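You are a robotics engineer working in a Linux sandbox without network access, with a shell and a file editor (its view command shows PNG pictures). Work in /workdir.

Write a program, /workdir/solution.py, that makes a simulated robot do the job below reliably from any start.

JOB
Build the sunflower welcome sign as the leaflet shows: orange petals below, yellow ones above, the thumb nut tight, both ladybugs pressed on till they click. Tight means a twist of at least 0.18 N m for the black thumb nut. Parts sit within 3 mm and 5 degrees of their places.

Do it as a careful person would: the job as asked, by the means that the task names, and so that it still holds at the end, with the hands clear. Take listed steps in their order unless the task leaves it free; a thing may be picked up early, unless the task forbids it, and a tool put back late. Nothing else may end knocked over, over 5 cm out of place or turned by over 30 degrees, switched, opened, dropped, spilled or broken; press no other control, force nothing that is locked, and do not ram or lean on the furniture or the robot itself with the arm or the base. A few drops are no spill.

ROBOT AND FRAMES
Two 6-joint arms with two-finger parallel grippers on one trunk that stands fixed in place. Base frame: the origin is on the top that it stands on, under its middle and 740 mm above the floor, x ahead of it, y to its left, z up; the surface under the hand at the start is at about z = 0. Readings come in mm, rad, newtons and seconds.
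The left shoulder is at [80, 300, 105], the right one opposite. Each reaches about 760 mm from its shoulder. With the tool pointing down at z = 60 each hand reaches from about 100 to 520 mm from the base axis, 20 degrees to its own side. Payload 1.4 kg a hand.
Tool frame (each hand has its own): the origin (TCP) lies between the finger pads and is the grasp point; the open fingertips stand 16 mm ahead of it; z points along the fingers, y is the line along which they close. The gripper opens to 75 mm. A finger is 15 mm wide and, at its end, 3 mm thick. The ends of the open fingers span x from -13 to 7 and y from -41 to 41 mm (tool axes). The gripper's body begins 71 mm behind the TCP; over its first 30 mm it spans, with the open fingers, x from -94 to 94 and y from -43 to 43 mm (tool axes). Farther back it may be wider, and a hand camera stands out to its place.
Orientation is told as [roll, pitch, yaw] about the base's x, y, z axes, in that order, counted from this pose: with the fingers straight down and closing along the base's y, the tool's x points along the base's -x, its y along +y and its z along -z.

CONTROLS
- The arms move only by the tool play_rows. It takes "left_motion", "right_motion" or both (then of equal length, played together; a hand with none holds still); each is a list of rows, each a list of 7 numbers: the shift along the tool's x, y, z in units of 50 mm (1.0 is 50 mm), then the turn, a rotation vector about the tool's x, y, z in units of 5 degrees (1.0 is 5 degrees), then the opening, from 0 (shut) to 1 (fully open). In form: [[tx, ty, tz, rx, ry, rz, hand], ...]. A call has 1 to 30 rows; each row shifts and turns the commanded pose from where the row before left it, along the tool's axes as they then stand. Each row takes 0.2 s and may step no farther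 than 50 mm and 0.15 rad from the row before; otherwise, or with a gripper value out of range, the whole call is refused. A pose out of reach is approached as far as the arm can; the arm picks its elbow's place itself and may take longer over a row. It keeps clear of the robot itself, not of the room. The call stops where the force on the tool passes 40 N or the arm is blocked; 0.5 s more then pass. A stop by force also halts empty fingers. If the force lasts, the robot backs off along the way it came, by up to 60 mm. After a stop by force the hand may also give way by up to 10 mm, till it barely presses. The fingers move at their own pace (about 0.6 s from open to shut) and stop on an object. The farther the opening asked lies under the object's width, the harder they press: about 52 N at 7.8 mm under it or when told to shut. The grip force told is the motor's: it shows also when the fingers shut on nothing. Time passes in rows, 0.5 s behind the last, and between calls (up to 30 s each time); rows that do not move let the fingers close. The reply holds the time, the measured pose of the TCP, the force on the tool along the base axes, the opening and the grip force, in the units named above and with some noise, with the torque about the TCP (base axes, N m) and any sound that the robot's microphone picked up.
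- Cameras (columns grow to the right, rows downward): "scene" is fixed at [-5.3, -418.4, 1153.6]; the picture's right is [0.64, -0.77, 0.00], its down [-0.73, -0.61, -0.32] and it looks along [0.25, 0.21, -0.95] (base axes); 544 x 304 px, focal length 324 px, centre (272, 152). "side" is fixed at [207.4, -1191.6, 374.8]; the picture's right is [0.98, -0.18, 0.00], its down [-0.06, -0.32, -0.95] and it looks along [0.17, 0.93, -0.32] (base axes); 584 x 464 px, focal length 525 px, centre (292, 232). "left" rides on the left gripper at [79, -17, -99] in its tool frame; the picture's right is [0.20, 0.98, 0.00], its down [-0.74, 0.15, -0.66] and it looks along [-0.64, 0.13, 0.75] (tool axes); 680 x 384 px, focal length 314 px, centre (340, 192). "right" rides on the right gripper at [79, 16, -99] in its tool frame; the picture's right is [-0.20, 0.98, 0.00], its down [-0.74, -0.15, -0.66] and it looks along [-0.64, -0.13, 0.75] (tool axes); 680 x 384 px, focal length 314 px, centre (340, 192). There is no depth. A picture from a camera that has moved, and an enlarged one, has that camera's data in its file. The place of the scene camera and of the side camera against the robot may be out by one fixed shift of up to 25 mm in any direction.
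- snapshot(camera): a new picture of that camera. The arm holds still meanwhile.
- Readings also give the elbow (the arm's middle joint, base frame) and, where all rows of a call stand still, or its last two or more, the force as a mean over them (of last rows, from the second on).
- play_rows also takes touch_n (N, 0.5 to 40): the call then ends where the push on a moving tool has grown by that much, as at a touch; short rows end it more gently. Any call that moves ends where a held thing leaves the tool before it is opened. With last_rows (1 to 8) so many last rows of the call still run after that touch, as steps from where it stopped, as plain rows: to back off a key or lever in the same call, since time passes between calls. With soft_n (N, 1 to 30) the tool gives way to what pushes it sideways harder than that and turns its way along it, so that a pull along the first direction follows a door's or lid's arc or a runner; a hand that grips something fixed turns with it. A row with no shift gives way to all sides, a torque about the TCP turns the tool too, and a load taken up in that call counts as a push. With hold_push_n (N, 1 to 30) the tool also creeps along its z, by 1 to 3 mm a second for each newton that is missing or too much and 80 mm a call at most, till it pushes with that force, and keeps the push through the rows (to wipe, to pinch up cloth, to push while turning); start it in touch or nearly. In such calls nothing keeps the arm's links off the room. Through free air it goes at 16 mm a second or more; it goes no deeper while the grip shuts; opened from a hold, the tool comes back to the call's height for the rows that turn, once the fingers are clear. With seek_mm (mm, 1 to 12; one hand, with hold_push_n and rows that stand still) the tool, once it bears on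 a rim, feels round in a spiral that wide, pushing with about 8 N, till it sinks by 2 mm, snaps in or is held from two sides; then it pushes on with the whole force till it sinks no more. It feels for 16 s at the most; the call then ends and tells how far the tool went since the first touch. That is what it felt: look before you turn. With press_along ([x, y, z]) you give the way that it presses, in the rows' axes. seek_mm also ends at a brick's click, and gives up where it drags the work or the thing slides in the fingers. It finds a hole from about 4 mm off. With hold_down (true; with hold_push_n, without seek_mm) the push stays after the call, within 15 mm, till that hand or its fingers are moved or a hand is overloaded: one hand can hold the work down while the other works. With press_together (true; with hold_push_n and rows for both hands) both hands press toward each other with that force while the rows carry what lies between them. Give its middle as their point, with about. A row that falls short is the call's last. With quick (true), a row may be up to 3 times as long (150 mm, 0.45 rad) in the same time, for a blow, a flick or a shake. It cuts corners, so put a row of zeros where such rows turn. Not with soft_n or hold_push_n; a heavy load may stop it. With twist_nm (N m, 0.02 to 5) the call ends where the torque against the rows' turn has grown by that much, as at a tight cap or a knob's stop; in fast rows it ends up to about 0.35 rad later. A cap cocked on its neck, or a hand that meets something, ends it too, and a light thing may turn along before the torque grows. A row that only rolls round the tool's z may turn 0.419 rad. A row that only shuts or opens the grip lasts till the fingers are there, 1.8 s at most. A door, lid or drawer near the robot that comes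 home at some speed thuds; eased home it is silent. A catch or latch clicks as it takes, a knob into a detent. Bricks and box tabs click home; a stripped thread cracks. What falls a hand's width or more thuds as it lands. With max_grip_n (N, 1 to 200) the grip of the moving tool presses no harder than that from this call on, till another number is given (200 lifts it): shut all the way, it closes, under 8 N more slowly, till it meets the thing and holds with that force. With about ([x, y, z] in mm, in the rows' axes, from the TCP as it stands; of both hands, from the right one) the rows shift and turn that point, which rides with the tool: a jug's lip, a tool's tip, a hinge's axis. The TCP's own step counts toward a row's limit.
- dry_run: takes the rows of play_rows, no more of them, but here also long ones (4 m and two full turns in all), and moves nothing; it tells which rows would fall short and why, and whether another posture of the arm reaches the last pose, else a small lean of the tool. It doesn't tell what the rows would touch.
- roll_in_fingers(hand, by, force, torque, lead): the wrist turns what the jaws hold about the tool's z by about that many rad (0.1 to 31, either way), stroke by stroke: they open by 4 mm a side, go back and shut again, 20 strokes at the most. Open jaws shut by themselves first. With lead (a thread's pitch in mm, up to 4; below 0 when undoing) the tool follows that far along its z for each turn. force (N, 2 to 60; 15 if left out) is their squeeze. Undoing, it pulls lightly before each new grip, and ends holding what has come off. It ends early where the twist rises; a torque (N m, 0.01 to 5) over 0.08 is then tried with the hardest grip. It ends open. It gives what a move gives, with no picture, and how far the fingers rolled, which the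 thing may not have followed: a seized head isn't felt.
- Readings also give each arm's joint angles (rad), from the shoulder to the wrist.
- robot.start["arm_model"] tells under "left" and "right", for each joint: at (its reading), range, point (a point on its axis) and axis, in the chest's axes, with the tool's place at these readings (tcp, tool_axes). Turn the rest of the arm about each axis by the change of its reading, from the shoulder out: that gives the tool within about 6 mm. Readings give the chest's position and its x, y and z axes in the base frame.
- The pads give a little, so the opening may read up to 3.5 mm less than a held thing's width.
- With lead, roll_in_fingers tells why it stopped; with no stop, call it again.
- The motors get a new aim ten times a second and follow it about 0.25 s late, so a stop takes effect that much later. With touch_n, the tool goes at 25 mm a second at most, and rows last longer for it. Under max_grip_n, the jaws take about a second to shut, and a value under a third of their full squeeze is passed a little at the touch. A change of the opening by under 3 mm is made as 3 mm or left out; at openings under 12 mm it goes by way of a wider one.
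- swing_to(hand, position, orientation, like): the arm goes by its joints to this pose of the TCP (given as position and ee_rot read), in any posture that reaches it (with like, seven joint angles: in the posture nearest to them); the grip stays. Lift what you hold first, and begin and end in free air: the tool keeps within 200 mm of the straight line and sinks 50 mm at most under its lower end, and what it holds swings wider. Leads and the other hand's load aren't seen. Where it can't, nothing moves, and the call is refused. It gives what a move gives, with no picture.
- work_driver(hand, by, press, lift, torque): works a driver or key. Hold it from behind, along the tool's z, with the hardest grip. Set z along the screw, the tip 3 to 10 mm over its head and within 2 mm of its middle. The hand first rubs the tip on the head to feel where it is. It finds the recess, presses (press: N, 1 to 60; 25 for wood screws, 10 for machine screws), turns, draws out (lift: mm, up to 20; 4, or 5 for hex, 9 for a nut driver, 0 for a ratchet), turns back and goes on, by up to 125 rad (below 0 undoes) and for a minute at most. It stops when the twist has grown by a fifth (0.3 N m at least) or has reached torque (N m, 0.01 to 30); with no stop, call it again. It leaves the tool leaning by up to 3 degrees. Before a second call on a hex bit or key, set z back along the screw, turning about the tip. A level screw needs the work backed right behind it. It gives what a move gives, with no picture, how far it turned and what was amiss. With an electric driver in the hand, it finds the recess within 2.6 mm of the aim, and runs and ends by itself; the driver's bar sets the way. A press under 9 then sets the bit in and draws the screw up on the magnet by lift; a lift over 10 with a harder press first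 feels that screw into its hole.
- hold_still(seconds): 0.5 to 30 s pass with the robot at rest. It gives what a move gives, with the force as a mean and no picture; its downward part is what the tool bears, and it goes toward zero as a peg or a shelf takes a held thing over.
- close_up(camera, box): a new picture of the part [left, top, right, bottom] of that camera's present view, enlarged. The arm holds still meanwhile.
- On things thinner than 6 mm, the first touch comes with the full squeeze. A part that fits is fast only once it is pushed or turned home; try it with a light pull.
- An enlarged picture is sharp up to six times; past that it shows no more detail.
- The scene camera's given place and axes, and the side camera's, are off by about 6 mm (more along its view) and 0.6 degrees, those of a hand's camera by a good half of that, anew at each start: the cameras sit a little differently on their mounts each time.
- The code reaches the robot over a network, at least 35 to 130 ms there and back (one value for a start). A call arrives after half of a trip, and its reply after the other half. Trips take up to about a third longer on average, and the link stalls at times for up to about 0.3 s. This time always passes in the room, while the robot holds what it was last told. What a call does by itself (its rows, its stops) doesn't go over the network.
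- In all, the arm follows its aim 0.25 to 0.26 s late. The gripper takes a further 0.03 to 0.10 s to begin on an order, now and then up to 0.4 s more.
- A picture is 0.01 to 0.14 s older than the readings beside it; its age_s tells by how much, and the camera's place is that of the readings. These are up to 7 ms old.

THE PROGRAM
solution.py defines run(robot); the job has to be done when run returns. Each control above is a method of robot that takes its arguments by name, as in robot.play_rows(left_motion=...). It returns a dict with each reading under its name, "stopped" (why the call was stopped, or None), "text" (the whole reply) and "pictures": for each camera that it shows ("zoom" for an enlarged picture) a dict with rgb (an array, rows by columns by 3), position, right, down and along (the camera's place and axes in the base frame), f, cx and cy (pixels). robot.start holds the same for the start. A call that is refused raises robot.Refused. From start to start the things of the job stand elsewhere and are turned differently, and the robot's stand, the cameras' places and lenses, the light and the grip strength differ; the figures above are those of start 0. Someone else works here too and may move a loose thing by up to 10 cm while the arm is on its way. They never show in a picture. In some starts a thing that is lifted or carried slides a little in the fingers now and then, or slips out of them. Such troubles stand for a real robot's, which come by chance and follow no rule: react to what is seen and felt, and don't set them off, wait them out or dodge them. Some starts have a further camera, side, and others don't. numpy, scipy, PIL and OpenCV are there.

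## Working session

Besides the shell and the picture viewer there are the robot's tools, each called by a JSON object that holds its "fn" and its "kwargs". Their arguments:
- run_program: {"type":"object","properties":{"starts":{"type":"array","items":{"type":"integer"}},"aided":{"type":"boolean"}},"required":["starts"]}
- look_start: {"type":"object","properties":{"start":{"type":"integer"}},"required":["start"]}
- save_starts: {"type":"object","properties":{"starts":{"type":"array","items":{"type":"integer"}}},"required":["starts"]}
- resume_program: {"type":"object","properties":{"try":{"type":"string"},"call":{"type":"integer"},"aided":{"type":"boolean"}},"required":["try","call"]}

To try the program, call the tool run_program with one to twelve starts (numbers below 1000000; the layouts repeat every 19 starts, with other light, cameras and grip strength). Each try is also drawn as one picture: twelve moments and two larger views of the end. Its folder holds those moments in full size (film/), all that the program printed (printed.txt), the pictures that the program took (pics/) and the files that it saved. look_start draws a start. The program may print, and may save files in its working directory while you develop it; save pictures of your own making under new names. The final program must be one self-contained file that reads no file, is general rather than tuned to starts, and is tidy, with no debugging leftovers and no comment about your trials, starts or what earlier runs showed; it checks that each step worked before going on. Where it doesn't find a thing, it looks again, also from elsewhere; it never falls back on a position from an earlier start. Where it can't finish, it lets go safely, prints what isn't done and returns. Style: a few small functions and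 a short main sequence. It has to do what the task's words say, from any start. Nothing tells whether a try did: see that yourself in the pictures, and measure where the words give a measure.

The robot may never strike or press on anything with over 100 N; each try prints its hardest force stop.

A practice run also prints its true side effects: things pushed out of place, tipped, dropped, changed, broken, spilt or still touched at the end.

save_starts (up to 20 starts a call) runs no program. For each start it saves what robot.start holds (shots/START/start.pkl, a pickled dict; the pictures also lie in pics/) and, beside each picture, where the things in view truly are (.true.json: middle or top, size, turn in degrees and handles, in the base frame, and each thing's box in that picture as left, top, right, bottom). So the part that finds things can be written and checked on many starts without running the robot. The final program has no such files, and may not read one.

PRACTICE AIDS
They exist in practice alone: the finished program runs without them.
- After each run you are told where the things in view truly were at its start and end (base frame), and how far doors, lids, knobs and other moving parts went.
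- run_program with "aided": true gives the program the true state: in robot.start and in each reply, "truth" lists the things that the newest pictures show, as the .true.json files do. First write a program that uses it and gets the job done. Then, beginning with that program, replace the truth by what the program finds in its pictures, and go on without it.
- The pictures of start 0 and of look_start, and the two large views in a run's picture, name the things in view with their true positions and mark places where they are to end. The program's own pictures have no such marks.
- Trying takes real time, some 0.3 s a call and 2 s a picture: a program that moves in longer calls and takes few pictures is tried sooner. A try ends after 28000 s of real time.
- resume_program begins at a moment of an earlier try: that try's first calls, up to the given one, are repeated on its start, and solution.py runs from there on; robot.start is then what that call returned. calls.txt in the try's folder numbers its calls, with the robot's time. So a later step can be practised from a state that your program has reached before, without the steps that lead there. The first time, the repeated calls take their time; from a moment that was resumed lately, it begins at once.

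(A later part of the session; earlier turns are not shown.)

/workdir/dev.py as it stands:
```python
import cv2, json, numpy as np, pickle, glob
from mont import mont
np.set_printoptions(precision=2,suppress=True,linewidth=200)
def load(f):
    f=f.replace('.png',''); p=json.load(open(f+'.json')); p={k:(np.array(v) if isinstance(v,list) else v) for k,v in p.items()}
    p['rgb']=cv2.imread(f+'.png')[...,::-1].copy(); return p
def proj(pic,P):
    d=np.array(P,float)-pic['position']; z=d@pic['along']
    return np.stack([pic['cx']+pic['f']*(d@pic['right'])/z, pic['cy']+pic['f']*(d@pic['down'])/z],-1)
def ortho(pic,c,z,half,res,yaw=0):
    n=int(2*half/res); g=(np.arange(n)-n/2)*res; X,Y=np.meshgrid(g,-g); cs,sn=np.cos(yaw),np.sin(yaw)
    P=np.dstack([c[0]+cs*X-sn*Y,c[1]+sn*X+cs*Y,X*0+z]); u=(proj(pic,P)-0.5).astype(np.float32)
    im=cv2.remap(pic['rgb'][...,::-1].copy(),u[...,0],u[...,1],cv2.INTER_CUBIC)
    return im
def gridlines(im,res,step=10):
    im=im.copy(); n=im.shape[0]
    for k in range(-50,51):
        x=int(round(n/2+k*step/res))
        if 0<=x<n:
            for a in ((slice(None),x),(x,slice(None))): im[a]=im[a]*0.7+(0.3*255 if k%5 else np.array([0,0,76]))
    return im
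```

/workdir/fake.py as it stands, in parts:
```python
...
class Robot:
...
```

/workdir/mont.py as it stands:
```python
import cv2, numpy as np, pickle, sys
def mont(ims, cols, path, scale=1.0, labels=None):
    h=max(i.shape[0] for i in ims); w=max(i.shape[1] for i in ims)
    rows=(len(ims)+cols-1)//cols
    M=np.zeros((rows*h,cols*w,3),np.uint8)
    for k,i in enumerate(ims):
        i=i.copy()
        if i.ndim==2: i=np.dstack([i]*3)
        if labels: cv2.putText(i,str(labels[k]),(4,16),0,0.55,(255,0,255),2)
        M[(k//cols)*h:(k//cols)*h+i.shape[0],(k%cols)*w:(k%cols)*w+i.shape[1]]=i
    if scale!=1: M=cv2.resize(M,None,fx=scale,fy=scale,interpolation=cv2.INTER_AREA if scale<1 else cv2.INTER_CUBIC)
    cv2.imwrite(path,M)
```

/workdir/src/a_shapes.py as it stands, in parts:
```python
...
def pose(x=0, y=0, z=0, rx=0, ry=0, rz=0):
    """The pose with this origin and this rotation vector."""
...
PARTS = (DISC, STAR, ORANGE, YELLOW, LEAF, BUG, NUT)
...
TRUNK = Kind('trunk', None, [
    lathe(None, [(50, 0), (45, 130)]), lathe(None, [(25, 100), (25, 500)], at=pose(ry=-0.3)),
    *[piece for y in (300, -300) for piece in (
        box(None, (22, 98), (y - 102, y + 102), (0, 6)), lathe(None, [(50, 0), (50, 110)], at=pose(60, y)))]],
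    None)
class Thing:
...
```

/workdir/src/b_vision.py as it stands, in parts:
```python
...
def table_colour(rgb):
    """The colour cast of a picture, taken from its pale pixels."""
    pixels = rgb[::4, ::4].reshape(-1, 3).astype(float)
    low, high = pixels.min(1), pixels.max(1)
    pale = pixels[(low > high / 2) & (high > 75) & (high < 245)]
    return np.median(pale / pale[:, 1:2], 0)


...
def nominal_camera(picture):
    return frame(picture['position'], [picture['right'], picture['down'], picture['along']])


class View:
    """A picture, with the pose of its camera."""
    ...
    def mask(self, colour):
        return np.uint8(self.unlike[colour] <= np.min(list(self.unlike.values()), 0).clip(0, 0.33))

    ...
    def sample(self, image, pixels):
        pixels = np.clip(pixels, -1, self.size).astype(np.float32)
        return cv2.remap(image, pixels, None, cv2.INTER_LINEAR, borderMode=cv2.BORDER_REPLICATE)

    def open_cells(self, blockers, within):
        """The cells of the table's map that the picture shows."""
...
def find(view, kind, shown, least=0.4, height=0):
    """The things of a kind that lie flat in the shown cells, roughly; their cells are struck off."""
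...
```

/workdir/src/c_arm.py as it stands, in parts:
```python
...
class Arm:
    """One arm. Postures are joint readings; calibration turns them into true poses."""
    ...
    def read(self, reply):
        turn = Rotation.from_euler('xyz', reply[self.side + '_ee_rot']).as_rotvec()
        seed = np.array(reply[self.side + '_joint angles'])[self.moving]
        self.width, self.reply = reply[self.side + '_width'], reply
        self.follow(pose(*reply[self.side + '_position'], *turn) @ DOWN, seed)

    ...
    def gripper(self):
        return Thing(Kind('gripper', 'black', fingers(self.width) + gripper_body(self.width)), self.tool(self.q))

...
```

View /workdir/tmp/m.png

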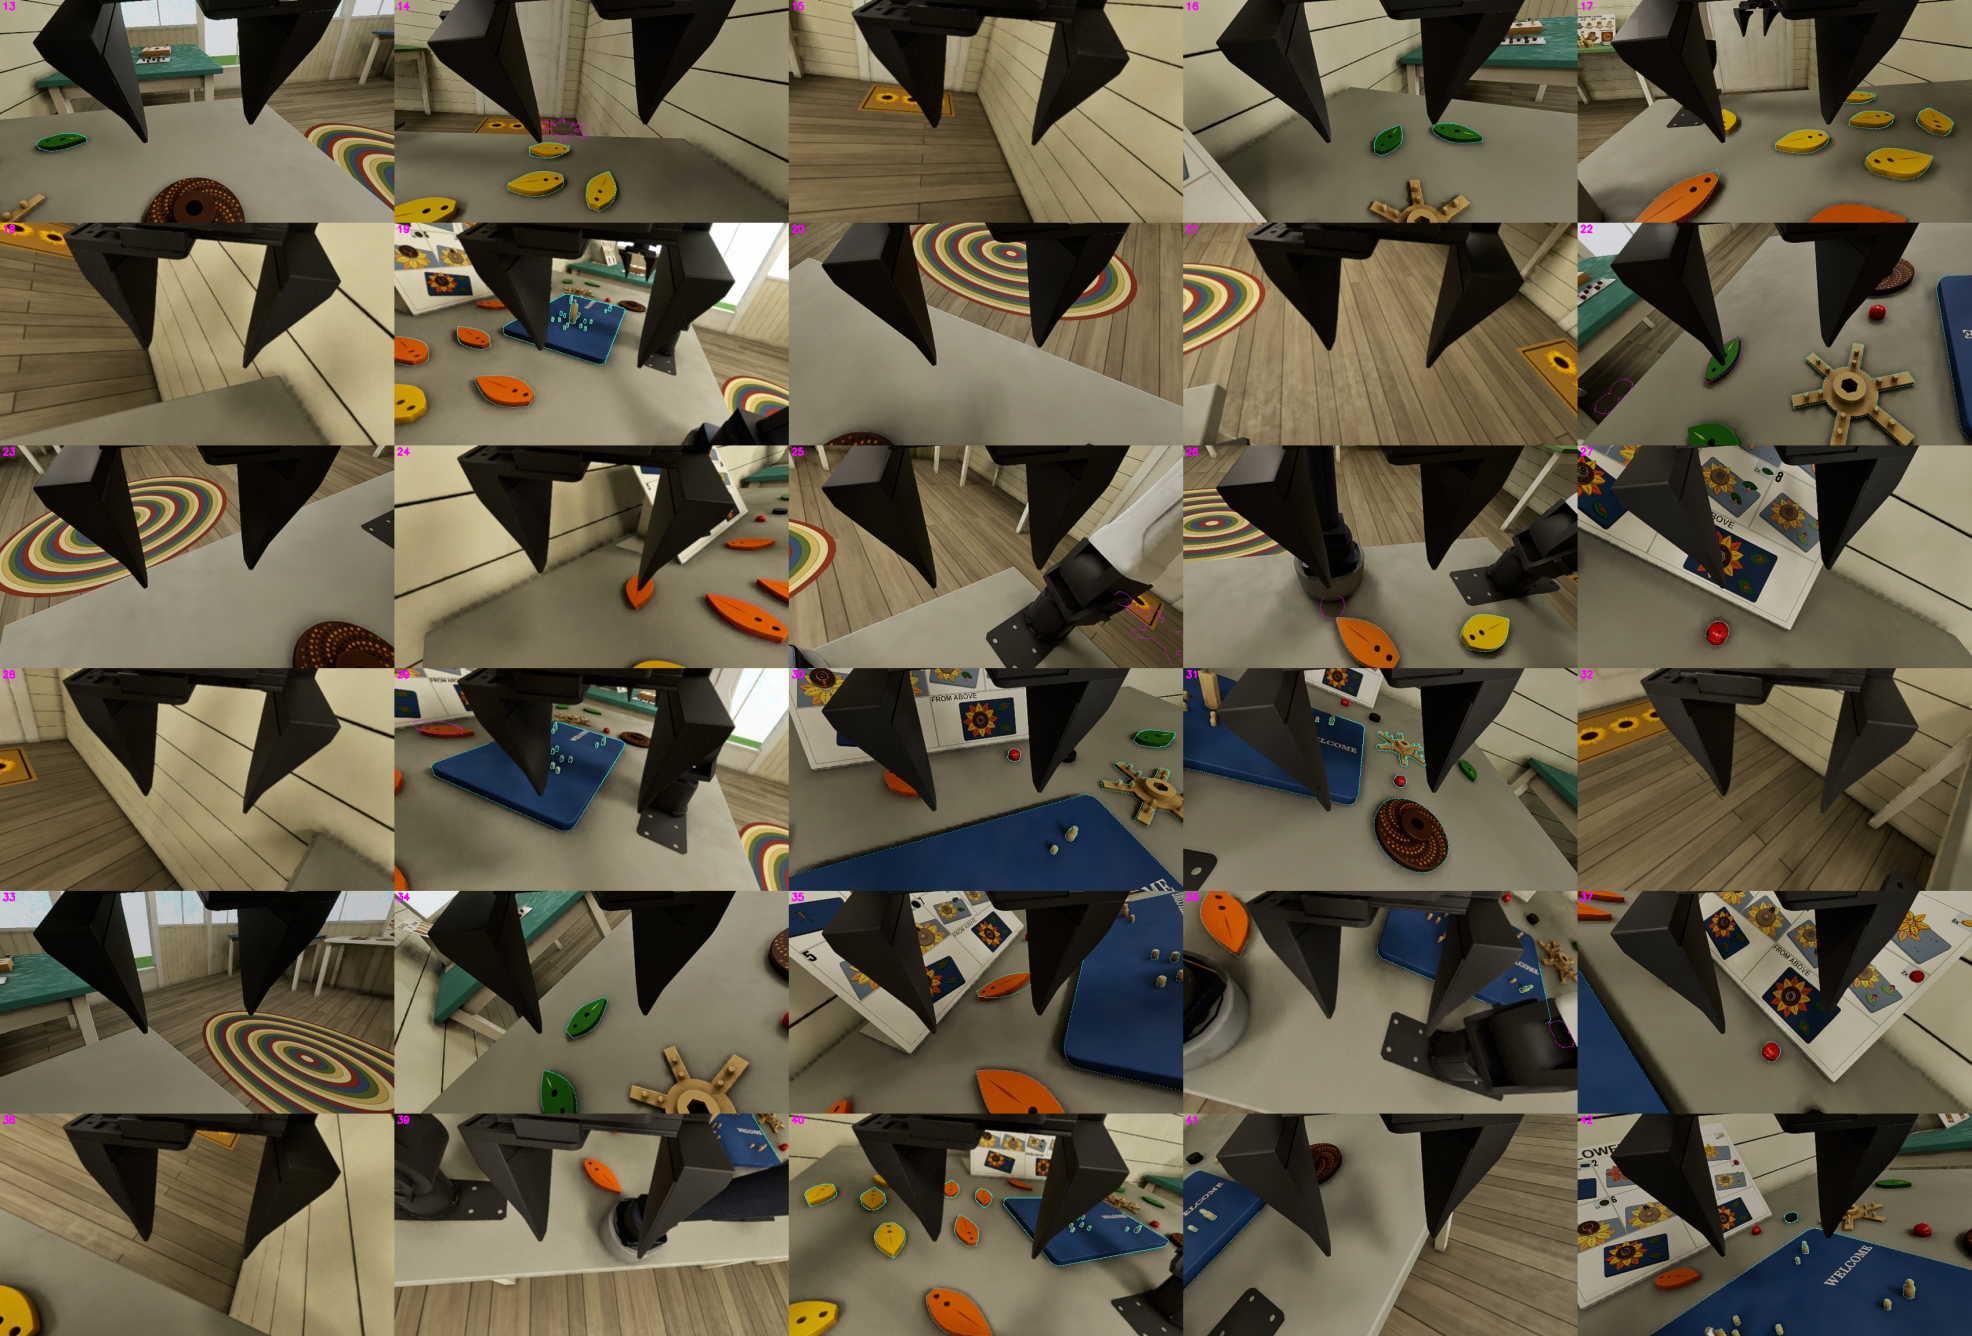

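```bash
cd /workdir && python - <<'E'
from mont import mont; import cv2, pickle, numpy as np
from dev import *
ims=[]
for i in range(19):
    p=pickle.load(open(f'shots/{i}/start.pkl','rb'))['pictures']['scene']
    X,Y=np.meshgrid(np.arange(850,-100,-3.),np.arange(650,-1000,-3.),indexing='ij')
    u=(proj(p,np.dstack([X,Y,0*X]))-.5).astype(np.float32)
    ims.append(cv2.remap(p['rgb'][...,::-1].copy(),u[...,0],u[...,1],cv2.INTER_CUBIC))
    print(i,p['position'],p['f'],p['rgb'].shape)
mont(ims,4,'tmp/m.png',0.9,list(range(19)))
E
```

```text
0 [  -5.3 -418.4 1153.6] 324.5 (304, 544, 3)
1 [ 399.7  -83.3 1229.6] 303.3 (304, 544, 3)
2 [ 331.6 -409.3 1211.6] 276.6 (304, 544, 3)
3 [  24.7 -427.  1132.6] 266.7 (304, 544, 3)
4 [  13.9 -301.3 1208.6] 406.1 (304, 544, 3)
5 [  19.5 -206.2 1144.5] 417.6 (304, 544, 3)
6 [ -93.8 -226.5 1158.8] 417.6 (304, 544, 3)
7 [ 359.6 -299.7 1222.8] 236.8 (304, 544, 3)
8 [-128.6 -569.3 1488.9] 389.1 (304, 544, 3)
9 [ 102.3  -92.5 1186.7] 404.3 (304, 544, 3)
10 [  42.9  -27.2 1146. ] 292.9 (304, 544, 3)
11 [  16.8 -147.9 1188.1] 376.0 (304, 544, 3)
12 [  63.7 -221.1 1218.3] 417.6 (304, 544, 3)
13 [   1.9 -284.1 1187.9] 400.8 (304, 544, 3)
14 [ -36.9 -196.4 1232.7] 417.6 (304, 544, 3)
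15 [ -21.7 -396.9 1198.4] 319.7 (304, 544, 3)
16 [ -29.3 -209.9 1161.4] 417.6 (304, 544, 3)
17 [ 118.1 -452.3 1485.3] 362.5 (304, 544, 3)
18 [ -67.4 -165.2 1135. ] 378.2 (304, 544, 3)
```

View /workdir/tmp/m.png

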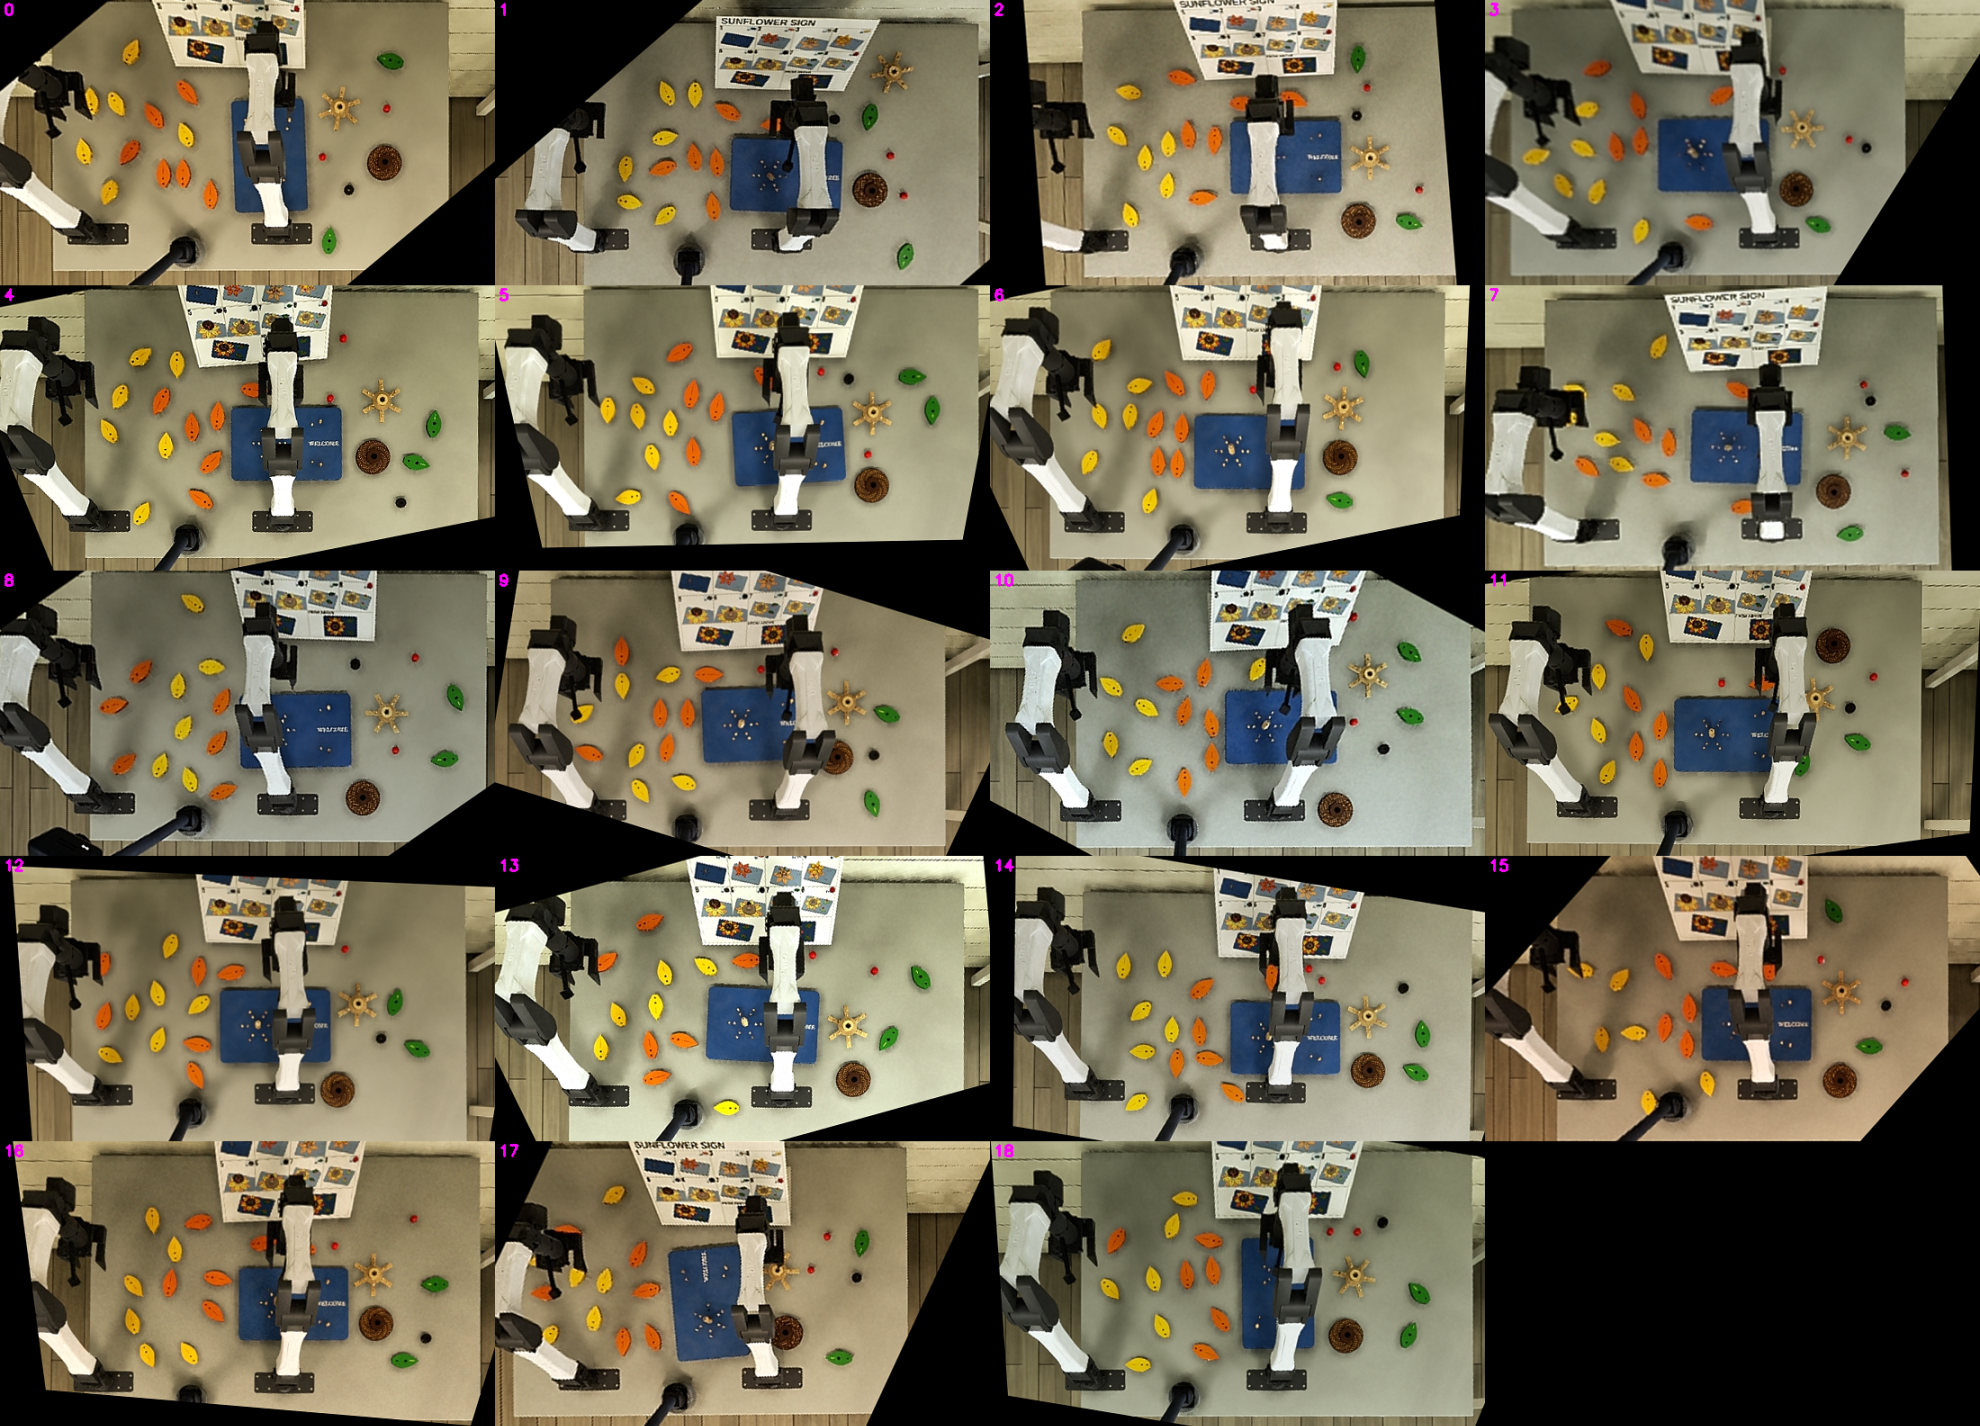

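```bash
cd /workdir && ls runs/018_start5/pics | head -20; cat runs/018_start5/pics/*zoom*.json | tr -d '\n '; echo; python - <<'E'
for f in ('a_shapes','b_vision','c_arm'): exec(open(f'src/{f}.py').read())
from dev import *
import glob
z=glob.glob('runs/018_start5/pics/*zoom*.png')[0]; print(load(z)['rgb'].shape)
fs=sorted(glob.glob('runs/018_start5/pics/*left.png')+glob.glob('runs/018_start5/pics/*right.png'))
print(len(fs))
ims=[]
for k in (22,39,42,24):
    f=fs[k-1]; p=load(f); cast=table_colour(load('runs/018_start5/pics/000_'+f.split('_')[-1])['rgb'])
    v=View(p,nominal_camera(p),cast); im=p['rgb'][...,::-1]; o=np.zeros_like(im)
    for n,c in dict(blue=(255,0,0),wood=(120,200,255),brown=(0,60,120),black=(80,80,80),orange=(0,128,255),red=(0,0,255),yellow=(0,255,255),green=(0,255,0)).items(): o[v.mask(n)>0]=c
    ims+=[im,o]
mont(ims,2,'tmp/m.png',1.2)
E
```

```text
000_left.json
000_left.png
000_right.json
000_right.png
000_scene.json
000_scene.png
000_side.json
000_side.png
003_right.json
003_right.png
004_left.json
004_left.png
008_scene.json
008_scene.png
009_zoom.json
009_zoom.png
013_right.json
013_right.png
016_right.json
016_right.png
{"position":[19.5,-206.2,1144.5],"right":[0.019,-0.9998,0.0],"down":[-0.9479,-0.0181,-0.3179],"along":[0.3179,0.0061,-0.9481],"f":1104.0,"cx":153.0,"cy":71.4,"age_s":0.048}
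(304, 544, 3)
42
```

View /workdir/tmp/m.png

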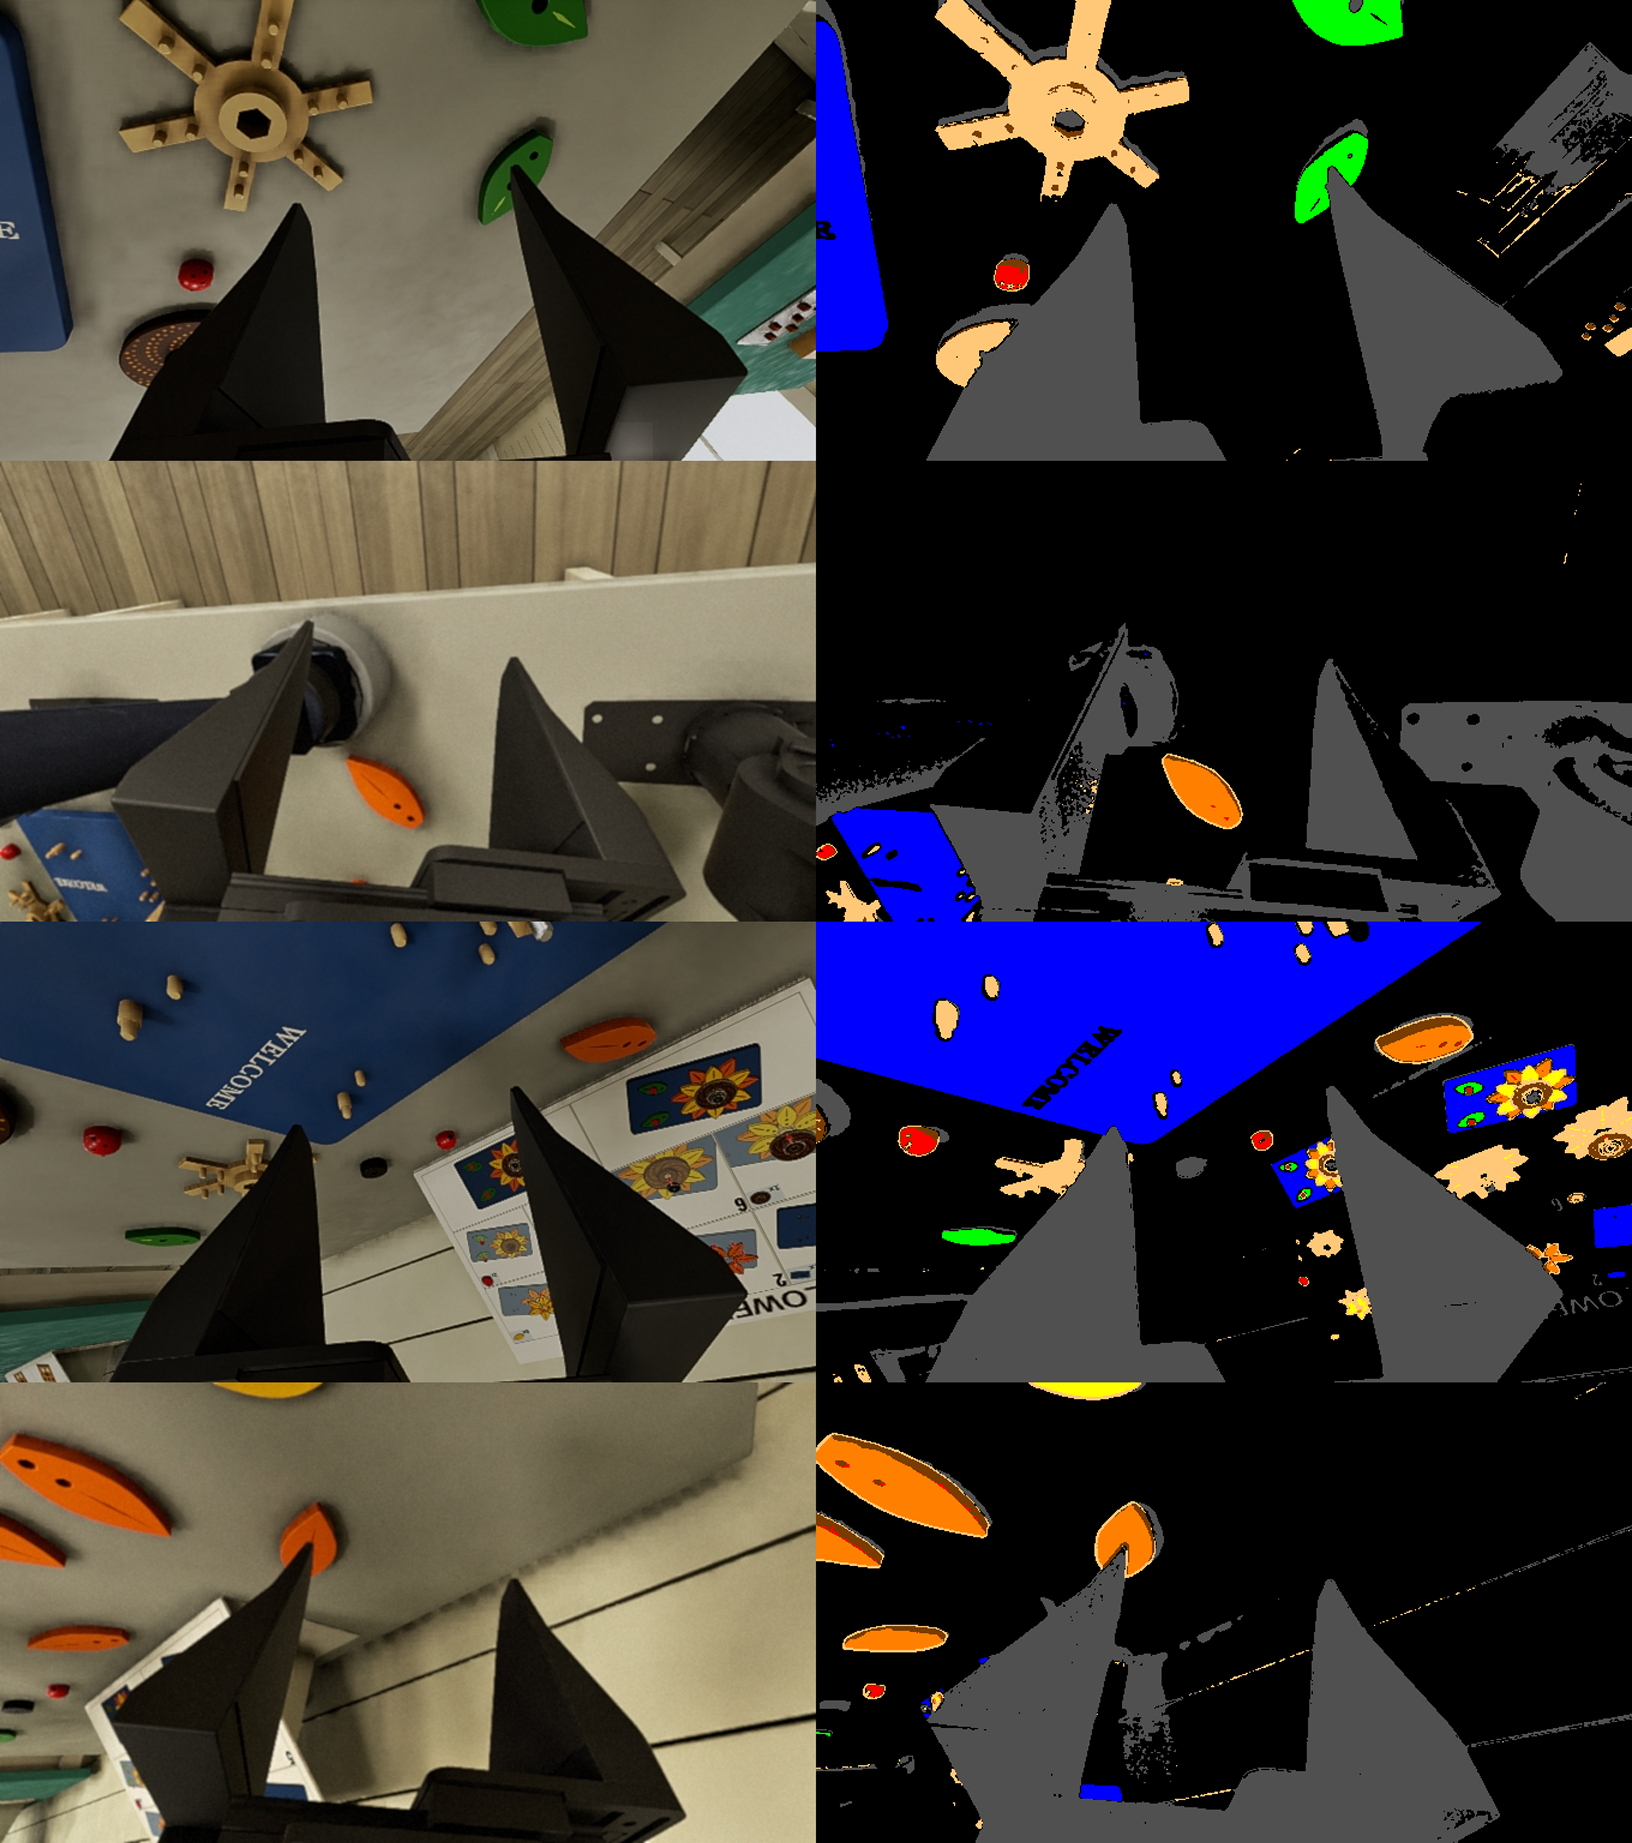

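```bash
cd /workdir && python - <<'E'
for f in ('a_shapes','b_vision','c_arm'): exec(open(f'src/{f}.py').read())
from dev import *
import glob,fake
r=fake.Robot(5)
fs=sorted(glob.glob('runs/018_start5/pics/*left.png')+glob.glob('runs/018_start5/pics/*right.png'))
ims=[]
for k in (22,39,42):
    f=fs[k-1]; p=load(f); side=f.split('_')[-1][:-4]; a=Arm(r,side)
    v=View(p,nominal_camera(p),a.cast); g=a.gripper(); g.T=v.T@inv(a.mount)
    shown=v.open_cells([g,Thing(TRUNK,pose())],560)
    im=v.sample(v.rgb,v.cell_pixels)[...,::-1]*(0.4+0.6*shown[...,None])
    ims.append(np.uint8(im)[::-1,::-1])
    for kind in PARTS:
        print(k,kind.name,[(round(t.support,2),t.T[:2,3].round()) for t in find(v,kind,shown.copy(),0.1)])
mont(ims,2,'tmp/m.png',1)
E
```

```text
22 seed disc []
22 star plate [(0.68, array([ 407., -592.]))]
22 orange petal []
22 yellow petal []
22 leaf [(0.45, array([ 425., -794.])), (0.26, array([ 532., -720.]))]
22 ladybug [(0.34, array([ 262., -583.]))]
22 thumb nut [(0.72, array([ 569., -957.])), (0.57, array([ 542., -959.]))]
39 seed disc []
39 star plate []
39 orange petal [(0.43, array([128.,  11.]))]
39 yellow petal []
39 leaf []
39 ladybug []
39 thumb nut [(0.73, array([178., 293.])), (0.37, array([154., 283.])), (0.12, array([182., 303.])), (0.38, array([ 46., 195.]))]
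42 seed disc []
42 star plate [(0.24, array([ 414., -591.]))]
42 orange petal [(0.41, array([ 528., -228.]))]
42 yellow petal []
42 leaf []
42 ladybug [(0.37, array([ 558., -422.])), (0.44, array([ 287., -592.]))]
42 thumb nut [(0.94, array([ 535., -513.])), (0.23, array([ 227., -582.]))]
```

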